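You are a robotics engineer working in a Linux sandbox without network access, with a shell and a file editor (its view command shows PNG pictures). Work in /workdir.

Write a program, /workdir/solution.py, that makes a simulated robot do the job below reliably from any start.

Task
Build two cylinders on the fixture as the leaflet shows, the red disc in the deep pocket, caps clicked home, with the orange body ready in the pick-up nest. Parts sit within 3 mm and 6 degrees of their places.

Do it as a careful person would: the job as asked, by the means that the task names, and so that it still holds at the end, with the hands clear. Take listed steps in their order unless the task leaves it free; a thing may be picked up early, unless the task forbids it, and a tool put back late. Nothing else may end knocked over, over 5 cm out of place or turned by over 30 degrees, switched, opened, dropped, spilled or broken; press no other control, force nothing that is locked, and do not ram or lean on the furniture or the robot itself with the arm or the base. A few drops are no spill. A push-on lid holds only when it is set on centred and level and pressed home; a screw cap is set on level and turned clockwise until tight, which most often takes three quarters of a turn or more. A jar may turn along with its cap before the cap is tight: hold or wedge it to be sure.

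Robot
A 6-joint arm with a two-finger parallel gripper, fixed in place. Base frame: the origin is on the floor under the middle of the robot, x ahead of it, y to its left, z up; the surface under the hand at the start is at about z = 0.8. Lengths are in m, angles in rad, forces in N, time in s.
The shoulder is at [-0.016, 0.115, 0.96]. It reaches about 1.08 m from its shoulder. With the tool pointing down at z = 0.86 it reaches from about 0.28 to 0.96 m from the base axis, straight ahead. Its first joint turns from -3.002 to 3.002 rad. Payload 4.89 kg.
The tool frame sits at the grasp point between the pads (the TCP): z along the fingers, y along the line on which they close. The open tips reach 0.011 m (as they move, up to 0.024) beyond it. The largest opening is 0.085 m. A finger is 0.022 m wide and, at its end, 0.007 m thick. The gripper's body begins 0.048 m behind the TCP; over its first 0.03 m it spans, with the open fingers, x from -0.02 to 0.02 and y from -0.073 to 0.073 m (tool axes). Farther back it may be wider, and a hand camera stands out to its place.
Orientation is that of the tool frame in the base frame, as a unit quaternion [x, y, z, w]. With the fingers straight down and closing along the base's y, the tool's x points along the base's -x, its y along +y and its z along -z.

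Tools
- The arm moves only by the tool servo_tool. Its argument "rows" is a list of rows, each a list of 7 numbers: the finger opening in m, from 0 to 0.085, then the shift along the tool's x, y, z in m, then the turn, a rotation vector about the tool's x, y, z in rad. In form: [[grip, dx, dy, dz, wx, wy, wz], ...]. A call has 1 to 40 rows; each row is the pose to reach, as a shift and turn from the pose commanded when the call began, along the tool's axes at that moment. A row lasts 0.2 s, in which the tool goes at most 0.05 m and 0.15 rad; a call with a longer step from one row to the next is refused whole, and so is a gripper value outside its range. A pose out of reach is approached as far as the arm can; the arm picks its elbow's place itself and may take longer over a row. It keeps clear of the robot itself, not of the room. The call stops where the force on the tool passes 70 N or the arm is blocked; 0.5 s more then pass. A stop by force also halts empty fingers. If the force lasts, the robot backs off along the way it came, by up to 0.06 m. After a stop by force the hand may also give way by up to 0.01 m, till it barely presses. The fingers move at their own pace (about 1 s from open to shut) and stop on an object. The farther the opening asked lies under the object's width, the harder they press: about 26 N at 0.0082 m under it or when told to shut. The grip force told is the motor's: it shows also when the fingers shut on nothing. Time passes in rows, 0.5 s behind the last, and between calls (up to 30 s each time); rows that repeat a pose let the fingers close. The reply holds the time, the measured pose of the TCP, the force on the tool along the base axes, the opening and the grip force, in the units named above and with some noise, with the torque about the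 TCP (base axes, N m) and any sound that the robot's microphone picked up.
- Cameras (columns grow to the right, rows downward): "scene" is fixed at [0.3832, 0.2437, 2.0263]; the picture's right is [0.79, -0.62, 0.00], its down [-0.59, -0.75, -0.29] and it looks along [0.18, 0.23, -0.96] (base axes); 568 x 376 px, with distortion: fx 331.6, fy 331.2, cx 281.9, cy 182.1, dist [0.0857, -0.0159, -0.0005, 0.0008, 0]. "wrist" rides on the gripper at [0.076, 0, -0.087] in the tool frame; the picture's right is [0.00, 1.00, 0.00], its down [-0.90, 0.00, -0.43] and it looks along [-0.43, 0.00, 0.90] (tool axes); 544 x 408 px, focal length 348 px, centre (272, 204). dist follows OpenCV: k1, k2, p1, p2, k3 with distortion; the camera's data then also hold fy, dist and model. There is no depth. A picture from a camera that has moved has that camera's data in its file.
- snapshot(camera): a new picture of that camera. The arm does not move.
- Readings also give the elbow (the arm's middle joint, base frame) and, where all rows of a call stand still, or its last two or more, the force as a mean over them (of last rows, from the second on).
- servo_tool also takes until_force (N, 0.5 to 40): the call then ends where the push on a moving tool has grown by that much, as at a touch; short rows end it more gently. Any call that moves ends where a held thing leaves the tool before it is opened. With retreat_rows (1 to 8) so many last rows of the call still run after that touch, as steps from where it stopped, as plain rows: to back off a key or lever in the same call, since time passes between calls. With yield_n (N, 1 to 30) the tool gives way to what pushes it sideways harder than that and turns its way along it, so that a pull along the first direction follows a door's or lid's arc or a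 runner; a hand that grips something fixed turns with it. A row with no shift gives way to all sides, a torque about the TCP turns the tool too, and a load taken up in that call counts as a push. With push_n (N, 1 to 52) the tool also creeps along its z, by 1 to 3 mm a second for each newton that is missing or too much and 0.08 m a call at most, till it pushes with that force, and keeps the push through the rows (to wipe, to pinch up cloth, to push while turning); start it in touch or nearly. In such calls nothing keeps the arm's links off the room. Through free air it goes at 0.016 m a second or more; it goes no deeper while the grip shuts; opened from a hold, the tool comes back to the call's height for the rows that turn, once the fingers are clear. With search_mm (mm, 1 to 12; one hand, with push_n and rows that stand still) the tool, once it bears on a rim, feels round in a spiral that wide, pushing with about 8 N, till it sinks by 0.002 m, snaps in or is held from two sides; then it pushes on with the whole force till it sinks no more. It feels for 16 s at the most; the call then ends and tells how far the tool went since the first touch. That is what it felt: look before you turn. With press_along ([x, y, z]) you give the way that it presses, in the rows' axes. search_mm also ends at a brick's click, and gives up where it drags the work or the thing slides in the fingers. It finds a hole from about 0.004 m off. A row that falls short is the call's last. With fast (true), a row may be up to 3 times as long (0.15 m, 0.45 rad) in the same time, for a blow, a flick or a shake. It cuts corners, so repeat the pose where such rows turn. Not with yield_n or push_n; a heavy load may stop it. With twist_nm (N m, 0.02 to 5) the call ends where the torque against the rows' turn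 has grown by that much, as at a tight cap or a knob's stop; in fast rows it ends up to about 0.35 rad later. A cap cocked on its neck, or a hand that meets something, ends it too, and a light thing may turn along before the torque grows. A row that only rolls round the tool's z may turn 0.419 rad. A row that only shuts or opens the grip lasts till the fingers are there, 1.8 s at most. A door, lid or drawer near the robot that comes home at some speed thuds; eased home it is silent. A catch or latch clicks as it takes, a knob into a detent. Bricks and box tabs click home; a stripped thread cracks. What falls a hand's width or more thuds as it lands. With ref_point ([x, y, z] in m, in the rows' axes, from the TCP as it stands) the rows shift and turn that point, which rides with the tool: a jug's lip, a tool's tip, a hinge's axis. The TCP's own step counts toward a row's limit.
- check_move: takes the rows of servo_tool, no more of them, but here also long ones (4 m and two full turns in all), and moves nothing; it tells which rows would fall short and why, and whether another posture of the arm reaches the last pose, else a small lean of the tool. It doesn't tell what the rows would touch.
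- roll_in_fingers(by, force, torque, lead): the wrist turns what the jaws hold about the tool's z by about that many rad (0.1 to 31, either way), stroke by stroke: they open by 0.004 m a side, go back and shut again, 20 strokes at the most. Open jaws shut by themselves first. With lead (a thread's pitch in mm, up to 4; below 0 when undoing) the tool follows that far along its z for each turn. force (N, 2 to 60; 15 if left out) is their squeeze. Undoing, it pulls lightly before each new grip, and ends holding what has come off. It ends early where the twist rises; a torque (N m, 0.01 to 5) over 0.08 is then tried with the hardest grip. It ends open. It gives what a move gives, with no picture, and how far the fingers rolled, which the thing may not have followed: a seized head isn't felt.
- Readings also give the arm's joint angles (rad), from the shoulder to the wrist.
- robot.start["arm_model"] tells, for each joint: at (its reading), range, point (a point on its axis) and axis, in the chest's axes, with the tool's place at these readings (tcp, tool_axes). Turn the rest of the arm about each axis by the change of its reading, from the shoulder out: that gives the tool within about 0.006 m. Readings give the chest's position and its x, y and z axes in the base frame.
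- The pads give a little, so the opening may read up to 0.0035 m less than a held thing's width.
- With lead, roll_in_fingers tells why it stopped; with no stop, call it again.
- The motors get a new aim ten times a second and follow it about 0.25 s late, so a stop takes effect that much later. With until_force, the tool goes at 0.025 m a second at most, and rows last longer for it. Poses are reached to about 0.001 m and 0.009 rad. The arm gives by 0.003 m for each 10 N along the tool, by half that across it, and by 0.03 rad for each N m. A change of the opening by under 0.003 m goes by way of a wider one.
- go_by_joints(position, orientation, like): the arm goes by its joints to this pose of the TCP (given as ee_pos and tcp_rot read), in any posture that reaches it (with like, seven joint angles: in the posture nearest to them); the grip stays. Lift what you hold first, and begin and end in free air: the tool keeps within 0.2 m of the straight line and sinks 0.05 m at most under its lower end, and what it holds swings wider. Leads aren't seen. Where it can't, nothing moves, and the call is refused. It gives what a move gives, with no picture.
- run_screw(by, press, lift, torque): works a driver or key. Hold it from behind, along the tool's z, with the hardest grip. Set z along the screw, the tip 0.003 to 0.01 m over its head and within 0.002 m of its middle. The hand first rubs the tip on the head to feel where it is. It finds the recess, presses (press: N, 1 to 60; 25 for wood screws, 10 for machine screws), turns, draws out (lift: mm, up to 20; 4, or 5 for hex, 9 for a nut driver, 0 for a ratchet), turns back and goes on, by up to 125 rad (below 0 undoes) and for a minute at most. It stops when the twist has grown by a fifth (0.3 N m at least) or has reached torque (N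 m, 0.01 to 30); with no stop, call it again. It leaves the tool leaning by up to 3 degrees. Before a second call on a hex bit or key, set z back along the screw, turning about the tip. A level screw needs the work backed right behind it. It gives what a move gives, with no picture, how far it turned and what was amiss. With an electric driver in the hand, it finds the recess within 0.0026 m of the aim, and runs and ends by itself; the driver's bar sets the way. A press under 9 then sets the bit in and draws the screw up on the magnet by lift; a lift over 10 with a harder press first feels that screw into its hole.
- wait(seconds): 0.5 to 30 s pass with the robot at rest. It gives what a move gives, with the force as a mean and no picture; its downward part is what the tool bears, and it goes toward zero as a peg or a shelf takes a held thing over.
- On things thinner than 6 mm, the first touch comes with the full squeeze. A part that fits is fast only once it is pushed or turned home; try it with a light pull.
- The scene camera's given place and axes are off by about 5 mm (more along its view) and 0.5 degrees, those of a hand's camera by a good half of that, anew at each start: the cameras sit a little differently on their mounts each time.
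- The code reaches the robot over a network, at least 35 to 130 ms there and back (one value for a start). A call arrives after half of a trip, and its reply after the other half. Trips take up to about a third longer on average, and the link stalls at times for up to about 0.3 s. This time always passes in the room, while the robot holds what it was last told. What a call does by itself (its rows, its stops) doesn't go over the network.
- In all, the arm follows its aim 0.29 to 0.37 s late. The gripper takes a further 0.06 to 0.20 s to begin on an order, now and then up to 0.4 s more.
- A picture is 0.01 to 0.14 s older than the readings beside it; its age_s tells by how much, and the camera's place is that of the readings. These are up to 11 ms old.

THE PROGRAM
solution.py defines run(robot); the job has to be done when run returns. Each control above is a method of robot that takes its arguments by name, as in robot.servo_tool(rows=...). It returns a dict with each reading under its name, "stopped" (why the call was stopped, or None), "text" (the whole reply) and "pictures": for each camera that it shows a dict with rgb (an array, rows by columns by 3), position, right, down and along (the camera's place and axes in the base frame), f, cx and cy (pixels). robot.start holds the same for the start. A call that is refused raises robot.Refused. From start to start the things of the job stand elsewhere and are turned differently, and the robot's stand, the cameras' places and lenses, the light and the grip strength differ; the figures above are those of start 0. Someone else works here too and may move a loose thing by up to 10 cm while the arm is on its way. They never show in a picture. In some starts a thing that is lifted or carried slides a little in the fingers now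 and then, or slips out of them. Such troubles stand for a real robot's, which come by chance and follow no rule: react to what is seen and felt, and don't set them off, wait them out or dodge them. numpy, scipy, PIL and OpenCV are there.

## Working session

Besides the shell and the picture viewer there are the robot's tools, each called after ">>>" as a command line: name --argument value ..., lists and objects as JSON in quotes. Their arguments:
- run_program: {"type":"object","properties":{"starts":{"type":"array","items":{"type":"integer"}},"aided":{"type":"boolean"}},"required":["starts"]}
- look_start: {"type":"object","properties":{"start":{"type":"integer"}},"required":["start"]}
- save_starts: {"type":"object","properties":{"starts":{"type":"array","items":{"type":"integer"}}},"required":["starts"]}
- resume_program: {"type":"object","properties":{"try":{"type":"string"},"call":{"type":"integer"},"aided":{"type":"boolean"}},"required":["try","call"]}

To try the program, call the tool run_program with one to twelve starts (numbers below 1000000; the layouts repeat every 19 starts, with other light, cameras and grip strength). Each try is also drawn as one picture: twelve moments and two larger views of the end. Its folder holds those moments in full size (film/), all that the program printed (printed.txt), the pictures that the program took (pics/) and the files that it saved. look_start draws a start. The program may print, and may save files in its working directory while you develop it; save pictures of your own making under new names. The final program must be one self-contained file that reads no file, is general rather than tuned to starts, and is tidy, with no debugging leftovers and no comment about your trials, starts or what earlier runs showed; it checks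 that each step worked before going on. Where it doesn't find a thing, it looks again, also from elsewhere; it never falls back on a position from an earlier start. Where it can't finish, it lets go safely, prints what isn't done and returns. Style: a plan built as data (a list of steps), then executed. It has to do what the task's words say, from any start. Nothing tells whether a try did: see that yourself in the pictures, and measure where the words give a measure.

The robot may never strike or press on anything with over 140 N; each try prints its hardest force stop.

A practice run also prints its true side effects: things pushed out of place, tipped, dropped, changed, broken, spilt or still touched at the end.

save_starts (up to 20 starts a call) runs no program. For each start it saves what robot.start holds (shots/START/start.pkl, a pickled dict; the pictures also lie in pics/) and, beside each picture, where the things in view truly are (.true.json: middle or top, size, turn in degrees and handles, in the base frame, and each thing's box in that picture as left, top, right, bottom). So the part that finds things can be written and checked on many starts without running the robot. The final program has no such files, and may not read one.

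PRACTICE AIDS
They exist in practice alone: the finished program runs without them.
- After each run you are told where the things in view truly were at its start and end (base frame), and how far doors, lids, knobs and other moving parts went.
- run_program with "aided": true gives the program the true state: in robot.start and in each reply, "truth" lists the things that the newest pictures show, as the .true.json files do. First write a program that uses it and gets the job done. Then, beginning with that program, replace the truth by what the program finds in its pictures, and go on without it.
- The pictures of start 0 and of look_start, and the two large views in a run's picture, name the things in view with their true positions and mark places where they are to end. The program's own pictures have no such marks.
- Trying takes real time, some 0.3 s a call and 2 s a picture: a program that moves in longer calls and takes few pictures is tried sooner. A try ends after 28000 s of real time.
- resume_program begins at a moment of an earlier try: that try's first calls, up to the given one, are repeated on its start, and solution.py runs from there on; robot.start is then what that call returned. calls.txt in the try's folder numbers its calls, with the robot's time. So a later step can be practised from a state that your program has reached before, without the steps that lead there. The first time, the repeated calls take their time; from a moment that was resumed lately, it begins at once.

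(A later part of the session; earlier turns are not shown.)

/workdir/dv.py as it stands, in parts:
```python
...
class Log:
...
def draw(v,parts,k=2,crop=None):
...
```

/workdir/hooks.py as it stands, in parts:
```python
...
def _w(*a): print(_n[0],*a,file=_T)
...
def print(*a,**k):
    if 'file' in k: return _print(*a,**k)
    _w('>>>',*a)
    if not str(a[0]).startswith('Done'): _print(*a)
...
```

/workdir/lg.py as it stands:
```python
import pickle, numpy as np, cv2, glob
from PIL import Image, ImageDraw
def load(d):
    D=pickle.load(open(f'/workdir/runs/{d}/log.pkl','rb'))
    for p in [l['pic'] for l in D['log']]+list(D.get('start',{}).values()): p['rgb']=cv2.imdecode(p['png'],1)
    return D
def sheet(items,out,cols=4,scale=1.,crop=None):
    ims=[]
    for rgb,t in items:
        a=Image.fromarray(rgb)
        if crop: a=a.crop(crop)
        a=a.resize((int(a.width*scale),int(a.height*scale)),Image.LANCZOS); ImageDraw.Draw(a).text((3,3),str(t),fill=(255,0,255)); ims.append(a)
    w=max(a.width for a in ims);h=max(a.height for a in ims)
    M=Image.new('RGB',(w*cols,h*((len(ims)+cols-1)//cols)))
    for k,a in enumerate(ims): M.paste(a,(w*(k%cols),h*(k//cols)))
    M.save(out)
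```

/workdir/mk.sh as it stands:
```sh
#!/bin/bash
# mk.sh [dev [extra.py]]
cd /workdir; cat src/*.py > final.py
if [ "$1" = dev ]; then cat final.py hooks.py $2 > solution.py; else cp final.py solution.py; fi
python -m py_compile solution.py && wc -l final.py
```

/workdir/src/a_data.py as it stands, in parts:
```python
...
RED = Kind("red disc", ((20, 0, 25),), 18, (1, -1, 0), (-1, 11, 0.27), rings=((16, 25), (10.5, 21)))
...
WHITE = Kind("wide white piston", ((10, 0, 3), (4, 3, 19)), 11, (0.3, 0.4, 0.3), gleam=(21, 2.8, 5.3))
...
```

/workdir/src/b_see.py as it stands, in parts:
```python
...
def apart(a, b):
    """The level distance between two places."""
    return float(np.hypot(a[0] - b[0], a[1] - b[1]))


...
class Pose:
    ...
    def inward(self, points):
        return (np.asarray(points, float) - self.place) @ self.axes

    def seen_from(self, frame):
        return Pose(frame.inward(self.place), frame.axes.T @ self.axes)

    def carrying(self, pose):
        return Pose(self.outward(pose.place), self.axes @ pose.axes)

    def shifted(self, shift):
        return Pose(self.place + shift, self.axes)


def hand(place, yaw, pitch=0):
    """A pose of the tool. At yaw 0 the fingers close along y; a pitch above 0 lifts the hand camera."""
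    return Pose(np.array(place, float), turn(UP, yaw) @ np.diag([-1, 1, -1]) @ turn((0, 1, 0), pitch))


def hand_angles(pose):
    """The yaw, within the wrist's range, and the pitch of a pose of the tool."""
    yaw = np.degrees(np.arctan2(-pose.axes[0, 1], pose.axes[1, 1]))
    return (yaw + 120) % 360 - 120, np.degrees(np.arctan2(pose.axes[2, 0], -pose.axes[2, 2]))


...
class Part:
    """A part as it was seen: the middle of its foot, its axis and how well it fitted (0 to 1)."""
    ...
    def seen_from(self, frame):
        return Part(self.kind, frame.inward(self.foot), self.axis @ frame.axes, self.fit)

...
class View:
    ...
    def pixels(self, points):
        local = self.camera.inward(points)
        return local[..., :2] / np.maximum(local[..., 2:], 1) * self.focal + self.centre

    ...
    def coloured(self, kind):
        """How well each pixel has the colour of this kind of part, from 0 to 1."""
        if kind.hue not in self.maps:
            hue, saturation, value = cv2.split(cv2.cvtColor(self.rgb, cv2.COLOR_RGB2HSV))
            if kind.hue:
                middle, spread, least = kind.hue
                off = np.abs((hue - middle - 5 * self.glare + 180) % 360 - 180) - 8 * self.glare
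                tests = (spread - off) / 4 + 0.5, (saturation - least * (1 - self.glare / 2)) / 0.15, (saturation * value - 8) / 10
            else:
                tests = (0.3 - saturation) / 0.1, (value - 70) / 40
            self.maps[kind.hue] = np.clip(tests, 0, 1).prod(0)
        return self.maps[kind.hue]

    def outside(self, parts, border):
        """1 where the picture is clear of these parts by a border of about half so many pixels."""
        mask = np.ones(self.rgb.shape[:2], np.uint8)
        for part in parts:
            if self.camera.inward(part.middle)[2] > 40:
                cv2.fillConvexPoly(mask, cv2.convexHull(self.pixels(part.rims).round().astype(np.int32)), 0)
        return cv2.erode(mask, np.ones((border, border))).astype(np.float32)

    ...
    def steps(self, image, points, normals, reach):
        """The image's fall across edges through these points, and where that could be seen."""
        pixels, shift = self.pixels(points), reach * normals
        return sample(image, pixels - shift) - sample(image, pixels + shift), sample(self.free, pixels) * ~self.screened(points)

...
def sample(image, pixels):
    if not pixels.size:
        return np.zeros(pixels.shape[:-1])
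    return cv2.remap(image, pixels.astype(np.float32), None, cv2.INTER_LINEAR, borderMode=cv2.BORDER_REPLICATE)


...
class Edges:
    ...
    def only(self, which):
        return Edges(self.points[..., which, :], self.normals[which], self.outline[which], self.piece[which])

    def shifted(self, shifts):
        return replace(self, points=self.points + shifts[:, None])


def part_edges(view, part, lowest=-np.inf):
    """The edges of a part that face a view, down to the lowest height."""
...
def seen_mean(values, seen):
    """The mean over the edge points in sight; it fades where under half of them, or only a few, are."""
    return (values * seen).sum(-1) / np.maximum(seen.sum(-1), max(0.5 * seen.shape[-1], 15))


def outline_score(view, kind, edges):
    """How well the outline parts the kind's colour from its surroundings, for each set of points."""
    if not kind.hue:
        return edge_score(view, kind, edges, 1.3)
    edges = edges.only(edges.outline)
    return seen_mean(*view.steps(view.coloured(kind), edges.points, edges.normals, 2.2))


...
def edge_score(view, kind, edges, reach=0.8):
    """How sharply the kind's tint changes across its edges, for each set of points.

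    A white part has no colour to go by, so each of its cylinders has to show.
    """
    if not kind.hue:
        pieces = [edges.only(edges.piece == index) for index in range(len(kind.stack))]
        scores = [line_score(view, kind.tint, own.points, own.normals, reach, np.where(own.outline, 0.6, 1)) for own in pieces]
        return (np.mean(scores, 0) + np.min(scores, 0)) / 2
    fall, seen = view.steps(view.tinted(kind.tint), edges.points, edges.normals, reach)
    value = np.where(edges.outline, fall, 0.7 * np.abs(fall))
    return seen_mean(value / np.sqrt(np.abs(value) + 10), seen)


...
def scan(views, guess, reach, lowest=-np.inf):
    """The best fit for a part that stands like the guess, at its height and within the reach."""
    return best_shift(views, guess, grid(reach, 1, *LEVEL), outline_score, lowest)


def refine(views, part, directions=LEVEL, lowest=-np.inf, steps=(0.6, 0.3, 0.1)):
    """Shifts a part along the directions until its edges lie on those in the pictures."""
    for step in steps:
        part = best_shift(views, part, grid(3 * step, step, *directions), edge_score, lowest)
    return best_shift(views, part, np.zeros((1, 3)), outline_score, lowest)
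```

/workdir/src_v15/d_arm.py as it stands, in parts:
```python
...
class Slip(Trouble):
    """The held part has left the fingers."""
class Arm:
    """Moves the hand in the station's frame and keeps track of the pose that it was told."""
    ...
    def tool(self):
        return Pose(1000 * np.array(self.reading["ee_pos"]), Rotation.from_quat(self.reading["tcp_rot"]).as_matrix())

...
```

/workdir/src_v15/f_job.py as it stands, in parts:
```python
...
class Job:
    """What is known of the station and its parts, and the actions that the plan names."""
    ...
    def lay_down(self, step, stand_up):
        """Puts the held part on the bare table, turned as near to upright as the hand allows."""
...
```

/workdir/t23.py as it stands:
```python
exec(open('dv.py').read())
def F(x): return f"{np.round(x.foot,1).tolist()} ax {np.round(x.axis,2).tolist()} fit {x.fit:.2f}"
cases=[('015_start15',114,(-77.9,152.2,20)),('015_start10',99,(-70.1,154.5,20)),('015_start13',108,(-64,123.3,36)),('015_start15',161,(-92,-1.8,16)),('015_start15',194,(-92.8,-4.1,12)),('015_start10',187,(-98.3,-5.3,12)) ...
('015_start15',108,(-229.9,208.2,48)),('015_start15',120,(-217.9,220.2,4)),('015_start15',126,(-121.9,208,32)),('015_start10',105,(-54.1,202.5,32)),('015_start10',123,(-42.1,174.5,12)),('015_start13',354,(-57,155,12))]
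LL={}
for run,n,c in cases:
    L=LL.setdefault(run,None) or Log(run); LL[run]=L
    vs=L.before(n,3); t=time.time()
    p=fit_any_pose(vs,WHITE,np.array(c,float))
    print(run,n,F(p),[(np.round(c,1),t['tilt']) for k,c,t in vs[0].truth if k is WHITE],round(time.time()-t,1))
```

View /workdir/o.png

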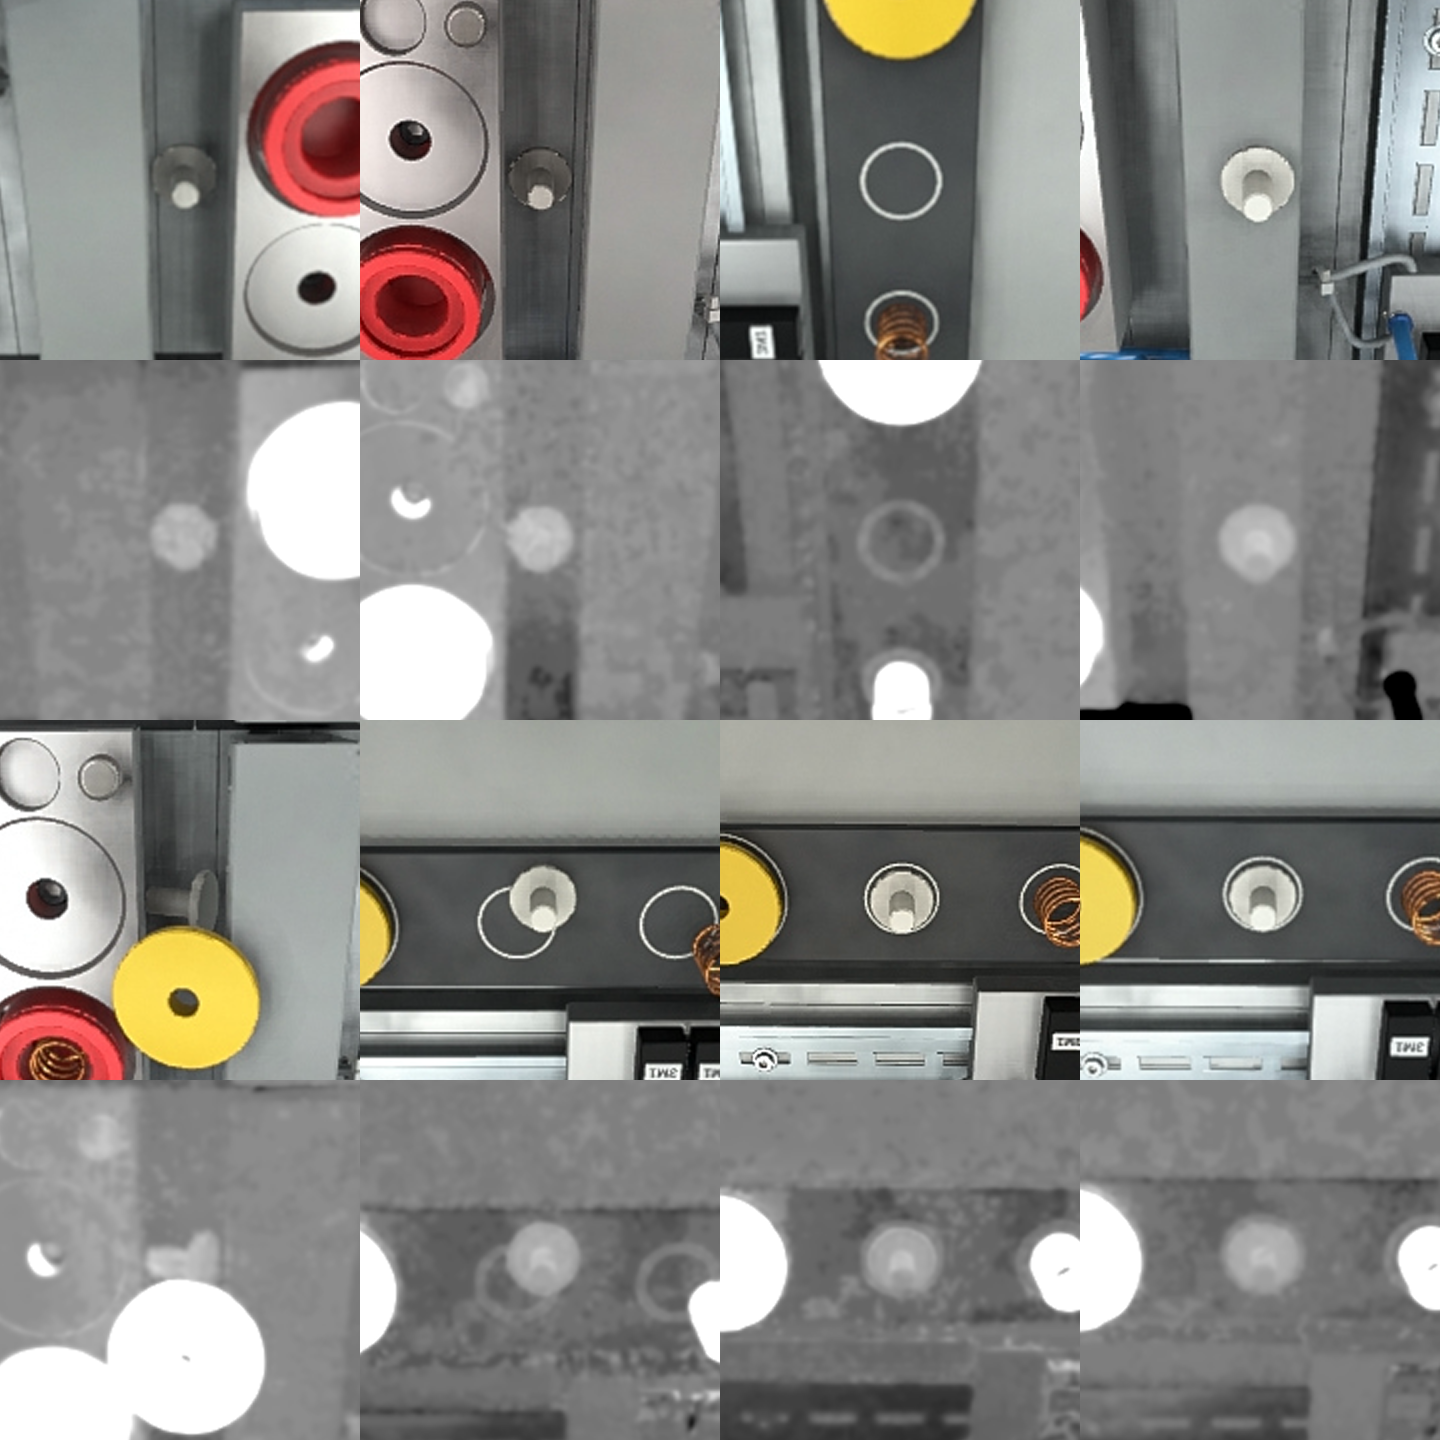

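```bash
cd /workdir && cat > t25.py <<'E'
exec(open('dv.py').read())
import os
for run in sorted(os.listdir('runs')):
    if run[:3]<'013': continue
    L=Log(run)
    ns=[n for n in L.by if 'locate/inspect' in L.by[n]['tag'] and any(t['name']=='wide white piston' for t in L.by[n]['truth'])]
    for n in ns:
        v=L[n]; c=[c for k,c,t in v.truth if k is WHITE][0]
        if apart(c,v.frame.inward(v.tool.place))>20 or c[1]>50: continue
        p=refine([v],scan([v],Part(WHITE,np.append(c[:2],7)),4))
        ins=v.outside([p],1)==0; ins=cv2.erode(ins.astype(np.uint8),np.ones((5,5)))>0
        g=cv2.GaussianBlur(v.rgb,(0,0),1.2); m=g.mean(2)+10
        rg=(g[...,0]-g[...,1])/m; gb=(g[...,1]-g[...,2])/m
        sat=(g.max(2)-g.min(2))/m
        rest=(sat<.2)&(v.free>0)&~ins
        print(run,n,'fit %.2f'%p.fit,'in rg',np.percentile(rg[ins],[10,50,90]).round(3)*100,'gb',np.percentile(gb[ins],[10,50,90]).round(3)*100,'max',g[ins].max().round(),'| rest gb',np.percentile(gb[rest],[5,50,95,99]).round(3)*100)
        break
E
python t25.py
```

```text
013_start0 127 fit 0.68 in rg [0.8 2.6 3.1] gb [1.2 2.8 4.6] max 243.0 | rest gb [-3.  -0.   2.2 14.8]
013_start14 130 fit 0.74 in rg [2.4 2.8 3.2] gb [2.1 2.7 4. ] max 216.0 | rest gb [-3.9 -0.2  2.   7.9]
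013_start5 125 fit 0.75 in rg [2.6 3.  3.4] gb [1.6 3.1 3.9] max 242.0 | rest gb [-3.  -0.1  1.2  7.4]
014_start1 66 fit 0.71 in rg [1.8 2.8 3.4] gb [0.7 2.3 3.9] max 247.0 | rest gb [-3.9 -0.3  0.9  8.8]
014_start2 63 fit 0.77 in rg [2.8 3.2 3.7] gb [2.6 2.7 3.4] max 265.0 | rest gb [-3.  -0.   1.7 11. ]
014_start3 65 fit 0.78 in rg [2.3 2.8 3.2] gb [1.8 2.7 4.7] max 233.0 | rest gb [-3.9 -0.1  1.5  8.1]
014_start4 65 fit 0.72 in rg [2.6 3.2 3.5] gb [2.2 2.9 3.9] max 245.0 | rest gb [-3.5 -0.1  1.4  6.2]
014_start6 69 fit 0.80 in rg [2.7 3.4 3.7] gb [1.4 2.8 3.7] max 257.0 | rest gb [-3.7 -0.3  1.5  9. ]
014_start7 68 fit 0.79 in rg [2.5 3.1 3.2] gb [2.1 3.  4.5] max 246.0 | rest gb [-2.7 -0.2  1.3  6.9]
014_start8 71 fit 0.72 in rg [2.4 2.6 2.9] gb [2.5 3.2 4.7] max 236.0 | rest gb [-3.4 -0.2  2.   5. ]
014_start9 63 fit 0.77 in rg [2.4 2.6 3. ] gb [2.5 3.4 4.4] max 226.0 | rest gb [-2.5 -0.3  1.7  8.2]
015_start10 64 fit 0.77 in rg [2.2 2.7 3.4] gb [1.9 3.  3.8] max 218.0 | rest gb [-3.3 -0.2  1.5  6.3]
015_start11 63 fit 0.76 in rg [2.7 3.4 4. ] gb [2.4 2.9 4.3] max 164.0 | rest gb [-4.7 -0.5  1.2  4.3]
015_start13 73 fit 0.76 in rg [2.4 2.7 3. ] gb [1.5 3.1 4.2] max 243.0 | rest gb [-2.5 -0.2  1.6  4.6]
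015_start15 67 fit 0.78 in rg [2.5 3.3 3.5] gb [2.5 3.1 4.6] max 234.0 | rest gb [-2.9 -0.2  1.3  6.5]
```

```bash
cd /workdir && python - <<'E'
p='src/b_see.py'; s=open(p).read()
s=s.replace('''                tests = (0.3 - saturation) / 0.1, (value - 70) / 40
''','''                warmth = cv2.GaussianBlur((self.rgb[..., 0] - self.rgb[..., 2]) / (value + 10), (0, 0), 0.8)
                tests = np.maximum((warmth + 0.01) / 0.06, self.glare), (0.2 - saturation) / 0.06, (value - 30) / 20
''')
s=s.replace('''    if not kind.hue:
        return edge_score(view, kind, edges, 1.3)
    edges = edges.only(edges.outline)
    return seen_mean(*view.steps(view.coloured(kind), edges.points, edges.normals, 2.2))
''','''    outline = edges.only(edges.outline)
    score = seen_mean(*view.steps(view.coloured(kind), outline.points, outline.normals, 2.2))
    return score if kind.hue else (score + edge_score(view, kind, edges, 1.3)) / 2
''')
s=s.replace("A white part has no colour to go by, so each of its cylinders has to show.","A white part has little colour to go by, so each of its cylinders has to show.")
open(p,'w').write(s)
E
python t23.py; python t25.py | cut -c1-30 | tr '\n' ';'
```

```text
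015_start15 114 [-77.0, 152.8, 0.2] ax [0.03, -0.03, 1.0] fit 0.60 [(array([-76.2, 153. ,   9.3]), 0)] 6.6
015_start10 99 [-70.8, 154.3, 0.2] ax [0.0, 0.03, 1.0] fit 0.53 [(array([-71. , 153.3,   9.1]), 0)] 6.5
015_start13 108 [-65.3, 121.8, 34.9] ax [0.0, 0.0, 1.0] fit 0.68 [(array([-65.4, 121.5,  44.2]), 0)] 6.3
015_start15 161 [-95.3, 6.5, -1.7] ax [0.24, -0.76, 0.6] fit 0.20 [(array([-76.2, 153. ,   9.3]), 0)] 7.1
015_start15 194 [-93.8, 7.4, -1.5] ax [0.11, -0.84, 0.53] fit 0.22 [(array([-76.2, 153. ,   9.3]), 0)] 6.8
015_start10 187 [-94.0, -3.8, -0.1] ax [-0.08, 0.53, 0.84] fit 0.15 [(array([-71. , 153.3,   9.1]), 0)] 7.0
015_start15 108 [-227.5, 215.3, 44.5] ax [-0.09, 0.8, -0.6] fit 0.18 [(array([-76.2, 153. ,   9.3]), 0)] 6.7
015_start15 120 [-223.9, 227.5, 13.6] ax [0.57, 0.41, -0.71] fit 0.16 [(array([-76.2, 153. ,   9.3]), 0)] 6.6
015_start15 126 [-120.6, 214.4, 19.0] ax [-0.25, -0.76, 0.6] fit 0.32 [(array([-76.2, 153. ,   9.3]), 0)] 7.0
015_start10 105 [-54.9, 214.4, 23.6] ax [0.21, -0.98, 0.08] fit 0.36 [(array([-71. , 153.3,   9.1]), 0)] 7.1
015_start10 123 [-46.9, 184.1, 21.3] ax [-0.05, -0.99, 0.13] fit 0.25 [(array([-71. , 153.3,   9.1]), 0)] 6.8
015_start13 354 [-53.1, 170.0, 21.1] ax [-0.08, -0.95, -0.31] fit 0.21 [(array([-56.9, 155.4,   7.2]), 111)] 6.6
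013_start0 127 fit 0.49 in rg ;013_start14 130 fit 0.54 in rg;013_start5 125 fit 0.70 in rg ;014_start1 66 fit 0.62 in rg [;014_start2 63 fit 0.64 in rg [;014_start3 65 fit 0.61 in rg [;014_start4 65 fit 0.67 in rg [;014_start6 69 fit 0.69 in rg [;014_start7 68 fit 0.65 in rg [;014_start8 71 fit 0.75 in rg [;014_start9 63 fit 0.64 in rg [;015_start10 64 fit 0.65 in rg ;015_start11 63 fit 0.65 in rg ;015_start13 73 fit 0.79 in rg ;015_start15 67 fit 0.64 in rg ;
```

```bash
cd /workdir && cat > t26.py <<'E'
exec(open('dv.py').read())
import os
it=[]
for run in sorted(os.listdir('runs')):
    if run[:3]<'013': continue
    L=Log(run)
    ns=[n for n in L.by if 'locate/inspect' in L.by[n]['tag'] and any(t['name']=='wide white piston' for t in L.by[n]['truth'])]
    for n in ns:
        v=L[n]; c=[c for k,c,t in v.truth if k is WHITE][0]
        if apart(c,v.frame.inward(v.tool.place))>20 or c[1]>50: continue
        p=refine([v],scan([v],Part(WHITE,np.append(c[:2],7)),4))
        e=part_edges(v,p); o=e.only(e.outline); px=v.pixels(o.points)
        print(run,n,'edge %.2f'%edge_score(v,WHITE,e.shifted(np.zeros((1,3))),1.3)[0],[round(float(sample(v.coloured(WHITE),(px+r*o.normals)[None]).mean()),2) for r in (-6,-4,-3,-2.2,0,2.2,3,4,6,8)])
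        a=draw(v,[],2,crop=(c,45)); v.raw=np.repeat((v.coloured(WHITE)*255).astype(np.uint8)[...,None],3,2)
        it.append(np.vstack([a,draw(v,[],2,crop=(c,45))]))
        break
it.append(it[0]*0)
cv2.imwrite('o.png',np.vstack([np.hstack(it[:8]),np.hstack(it[8:16])])[...,::-1])
E
python t26.py
```

```text
013_start0 127 edge 0.68 [0.99, 0.96, 0.93, 0.9, 0.79, 0.58, 0.44, 0.35, 0.36, 0.39]
013_start14 130 edge 0.74 [0.99, 0.99, 0.97, 0.94, 0.87, 0.59, 0.48, 0.43, 0.38, 0.28]
013_start5 125 edge 0.75 [0.97, 0.98, 0.98, 0.97, 0.73, 0.33, 0.24, 0.08, 0.01, 0.01]
014_start1 66 edge 0.72 [0.9, 0.89, 0.89, 0.91, 0.57, 0.39, 0.33, 0.04, 0.0, 0.0]
014_start2 63 edge 0.77 [1.0, 1.0, 1.0, 1.0, 0.85, 0.48, 0.36, 0.19, 0.01, 0.0]
014_start3 65 edge 0.78 [0.95, 0.96, 0.95, 0.93, 0.87, 0.49, 0.32, 0.18, 0.04, 0.02]
014_start4 65 edge 0.72 [1.0, 1.0, 1.0, 1.0, 0.72, 0.38, 0.25, 0.07, 0.0, 0.0]
014_start6 69 edge 0.80 [1.0, 1.0, 1.0, 0.99, 0.78, 0.4, 0.27, 0.11, 0.02, 0.01]
014_start7 68 edge 0.79 [0.98, 0.98, 0.98, 0.98, 0.83, 0.47, 0.36, 0.23, 0.06, 0.05]
014_start8 71 edge 0.72 [1.0, 1.0, 0.99, 0.98, 0.82, 0.21, 0.09, 0.05, 0.04, 0.04]
014_start9 63 edge 0.77 [0.98, 0.98, 0.98, 0.98, 0.91, 0.47, 0.3, 0.16, 0.04, 0.02]
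015_start10 64 edge 0.77 [0.97, 0.98, 0.97, 0.94, 0.87, 0.41, 0.28, 0.19, 0.04, 0.01]
015_start11 63 edge 0.76 [1.0, 1.0, 1.0, 0.99, 0.9, 0.45, 0.27, 0.12, 0.02, 0.01]
015_start13 73 edge 0.76 [0.96, 0.96, 0.96, 0.96, 0.72, 0.13, 0.05, 0.03, 0.02, 0.02]
015_start15 67 edge 0.78 [0.99, 0.99, 0.99, 0.99, 0.9, 0.5, 0.37, 0.23, 0.05, 0.02]
```

View /workdir/o.png

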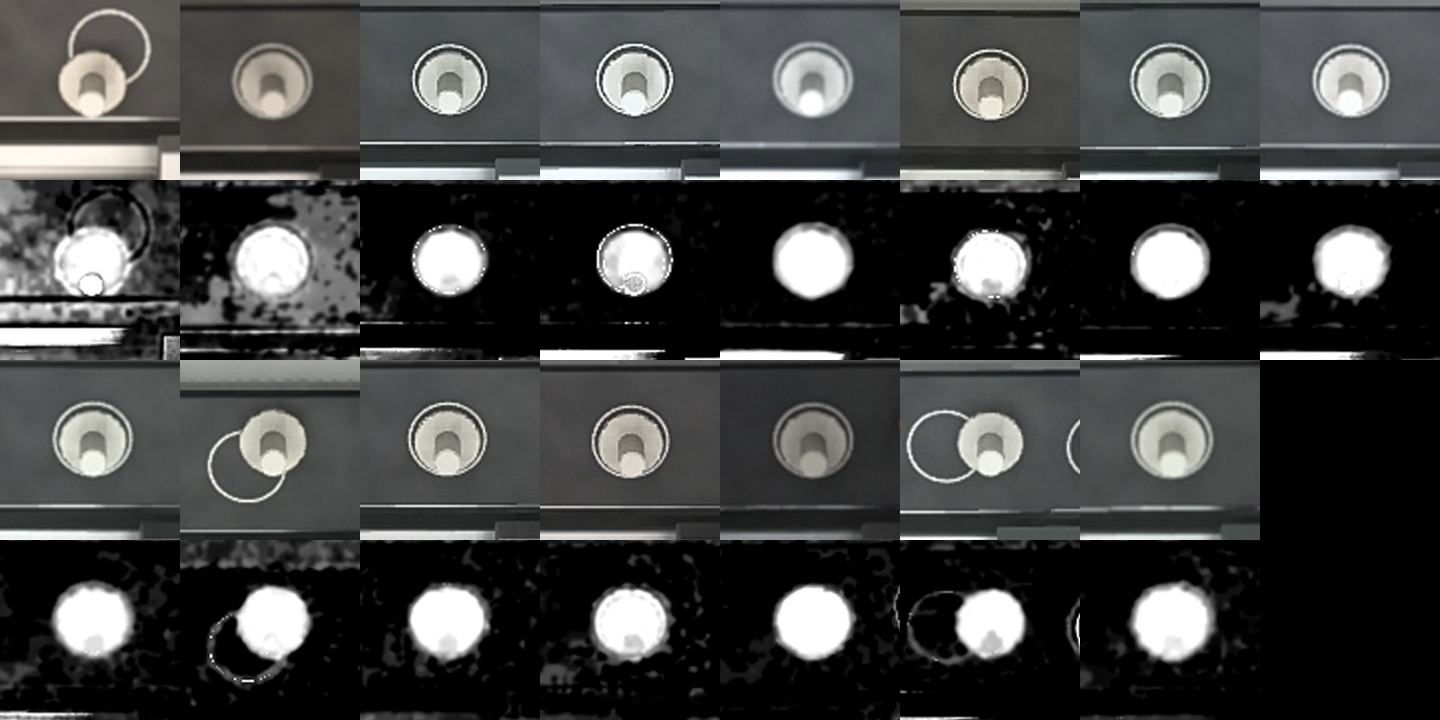

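```bash
cd /workdir && python - <<'E'
p='src/b_see.py'; s=open(p).read()
s=s.replace("np.maximum((warmth + 0.01) / 0.06, self.glare)","np.maximum(warmth / 0.055, self.glare)")
s=s.replace("outline.points, outline.normals, 2.2))","outline.points, outline.normals, 2.2 if kind.hue else 3.2))")
open(p,'w').write(s)
E
python t23.py | cut -c1-80; python t25.py | cut -c1-26 | tr '\n' ';'
cat > lab.py <<'E'

# ---- practice only: let go of one part on purpose again and again, to exercise the recovery
_rng=np.random.default_rng(); _count={}; _armed=[None]; _in=[False]
_b0=Job.bring
def _bring(s,step,goal,rim):
    if _count.get(step,0)<_N(step): _count[step]=_count.get(step,0)+1; _armed[0]=step
    try: return _b0(s,step,goal,rim)
    finally: _armed[0]=None
Job.bring=_bring
_g0=Arm.go
def _go(s,*poses,pace=35):
    if not _armed[0] or not s.held: return _g0(s,*poses,pace=pace)
    step=_armed[0]; _armed[0]=None
    corners=[np.append(p.place,hand_angles(p)) for p in (s.aim,*poses)]; path=[]
    for a,b in zip(corners,corners[1:]):
        n=int(max(np.linalg.norm(b[:3]-a[:3])/pace,np.abs(b[3:]-a[3:]).sum()/7))+1
        path+=[hand(v[:3],*v[3:]) for v in np.linspace(a,b,n+1)[1:]]
    last=_count[step]==_N(step)
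    ok=[i for i,p in enumerate(path[:-1]) if _WHERE(p.place,last)]
    if not ok: return _g0(s,*poses,pace=pace)
    k=int(_rng.choice(ok)); path=(path+path[-1:]*4)[:k+4]
    rows=[[0 if i<k else min(s.width+14,85)/1000,*(q.place/1000),*Rotation.from_matrix(q.axes).as_rotvec()] for i,q in enumerate(p.seen_from(s.aim) for p in path)]
    _n[0]+=1; s.reading=s.robot.servo_tool(rows=np.array(rows).tolist()); s.told=s.frame.carrying(path[-1]) if not s.reading['stopped'] else s.tool; s.held=None
    _w('DROP at',path[k].place,s.reading['stopped'])
    raise Slip(f'DROP {step.kind.name} at {path[k].place}')
Arm.go=_go
_at=Job.attempt; _since=[0,None]
def _attempt(s,step):
    key=(step,_count.get(step,0))
    _since[:]=[_since[0]+1 if _since[1]==key else 0,key]
    if _since[0]>=6: raise RuntimeError('gave up')
    return _at(s,step)
Job.attempt=_attempt
_pf2=Job.perform
def _perform2(s,step):
    if not _RUN(step): return True
    try: _pf2(s,step)
    except RuntimeError:
        print('FAILED',step)
        if s.arm.held: s.lay_down(step,True)
    return True
Job.perform=_perform2
ATTEMPTS=60
E
cat > lab1.py <<'E'
_RUN=lambda step: step.kind in (RED,WHITE)
_N=lambda step: 5 if step.kind is WHITE else 0
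_WHERE=lambda p,last: 150<p[1]<170 if last else 15<p[1]<130
E
./mk.sh dev "lab.py lab1.py"
```

```text
015_start15 114 [-77.1, 152.9, -0.2] ax [0.04, -0.03, 1.0] fit 0.67 [(array([-76
015_start10 99 [-70.8, 154.3, 0.2] ax [0.0, 0.03, 1.0] fit 0.62 [(array([-71. , 
015_start13 108 [-65.4, 122.2, 34.9] ax [0.01, -0.03, 1.0] fit 0.80 [(array([-65
015_start15 161 [-94.6, 6.6, -2.0] ax [0.18, -0.78, 0.6] fit 0.19 [(array([-76.2
015_start15 194 [-93.8, 7.4, -1.5] ax [0.11, -0.84, 0.53] fit 0.20 [(array([-76.
015_start10 187 [-96.5, 6.0, -1.5] ax [0.26, -0.76, 0.59] fit 0.19 [(array([-71.
015_start15 108 [-227.5, 213.0, 48.1] ax [-0.14, 0.77, -0.62] fit 0.21 [(array([
015_start15 120 [-223.6, 225.8, 15.4] ax [0.46, 0.52, -0.72] fit 0.18 [(array([-
015_start15 126 [-121.5, 214.1, 18.9] ax [-0.19, -0.72, 0.67] fit 0.36 [(array([
015_start10 105 [-52.7, 215.5, 23.7] ax [0.1, -0.99, 0.0] fit 0.42 [(array([-71.
015_start10 123 [-45.9, 183.9, 19.3] ax [-0.05, -0.99, 0.1] fit 0.24 [(array([-7
015_start13 354 [-55.9, 144.1, 13.5] ax [-0.2, 0.72, -0.67] fit 0.25 [(array([-5
013_start0 127 fit 0.63 in;013_start14 130 fit 0.65 i;013_start5 125 fit 0.79 in;014_start1 66 fit 0.66 in ;014_start2 63 fit 0.77 in ;014_start3 65 fit 0.76 in ;014_start4 65 fit 0.80 in ;014_start6 69 fit 0.83 in ;014_start7 68 fit 0.78 in ;014_start8 71 fit 0.83 in ;014_start9 63 fit 0.79 in ;015_start10 64 fit 0.77 in;015_start11 63 fit 0.82 in;015_start13 73 fit 0.84 in;015_start15 67 fit 0.77 in;1351 final.py
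```

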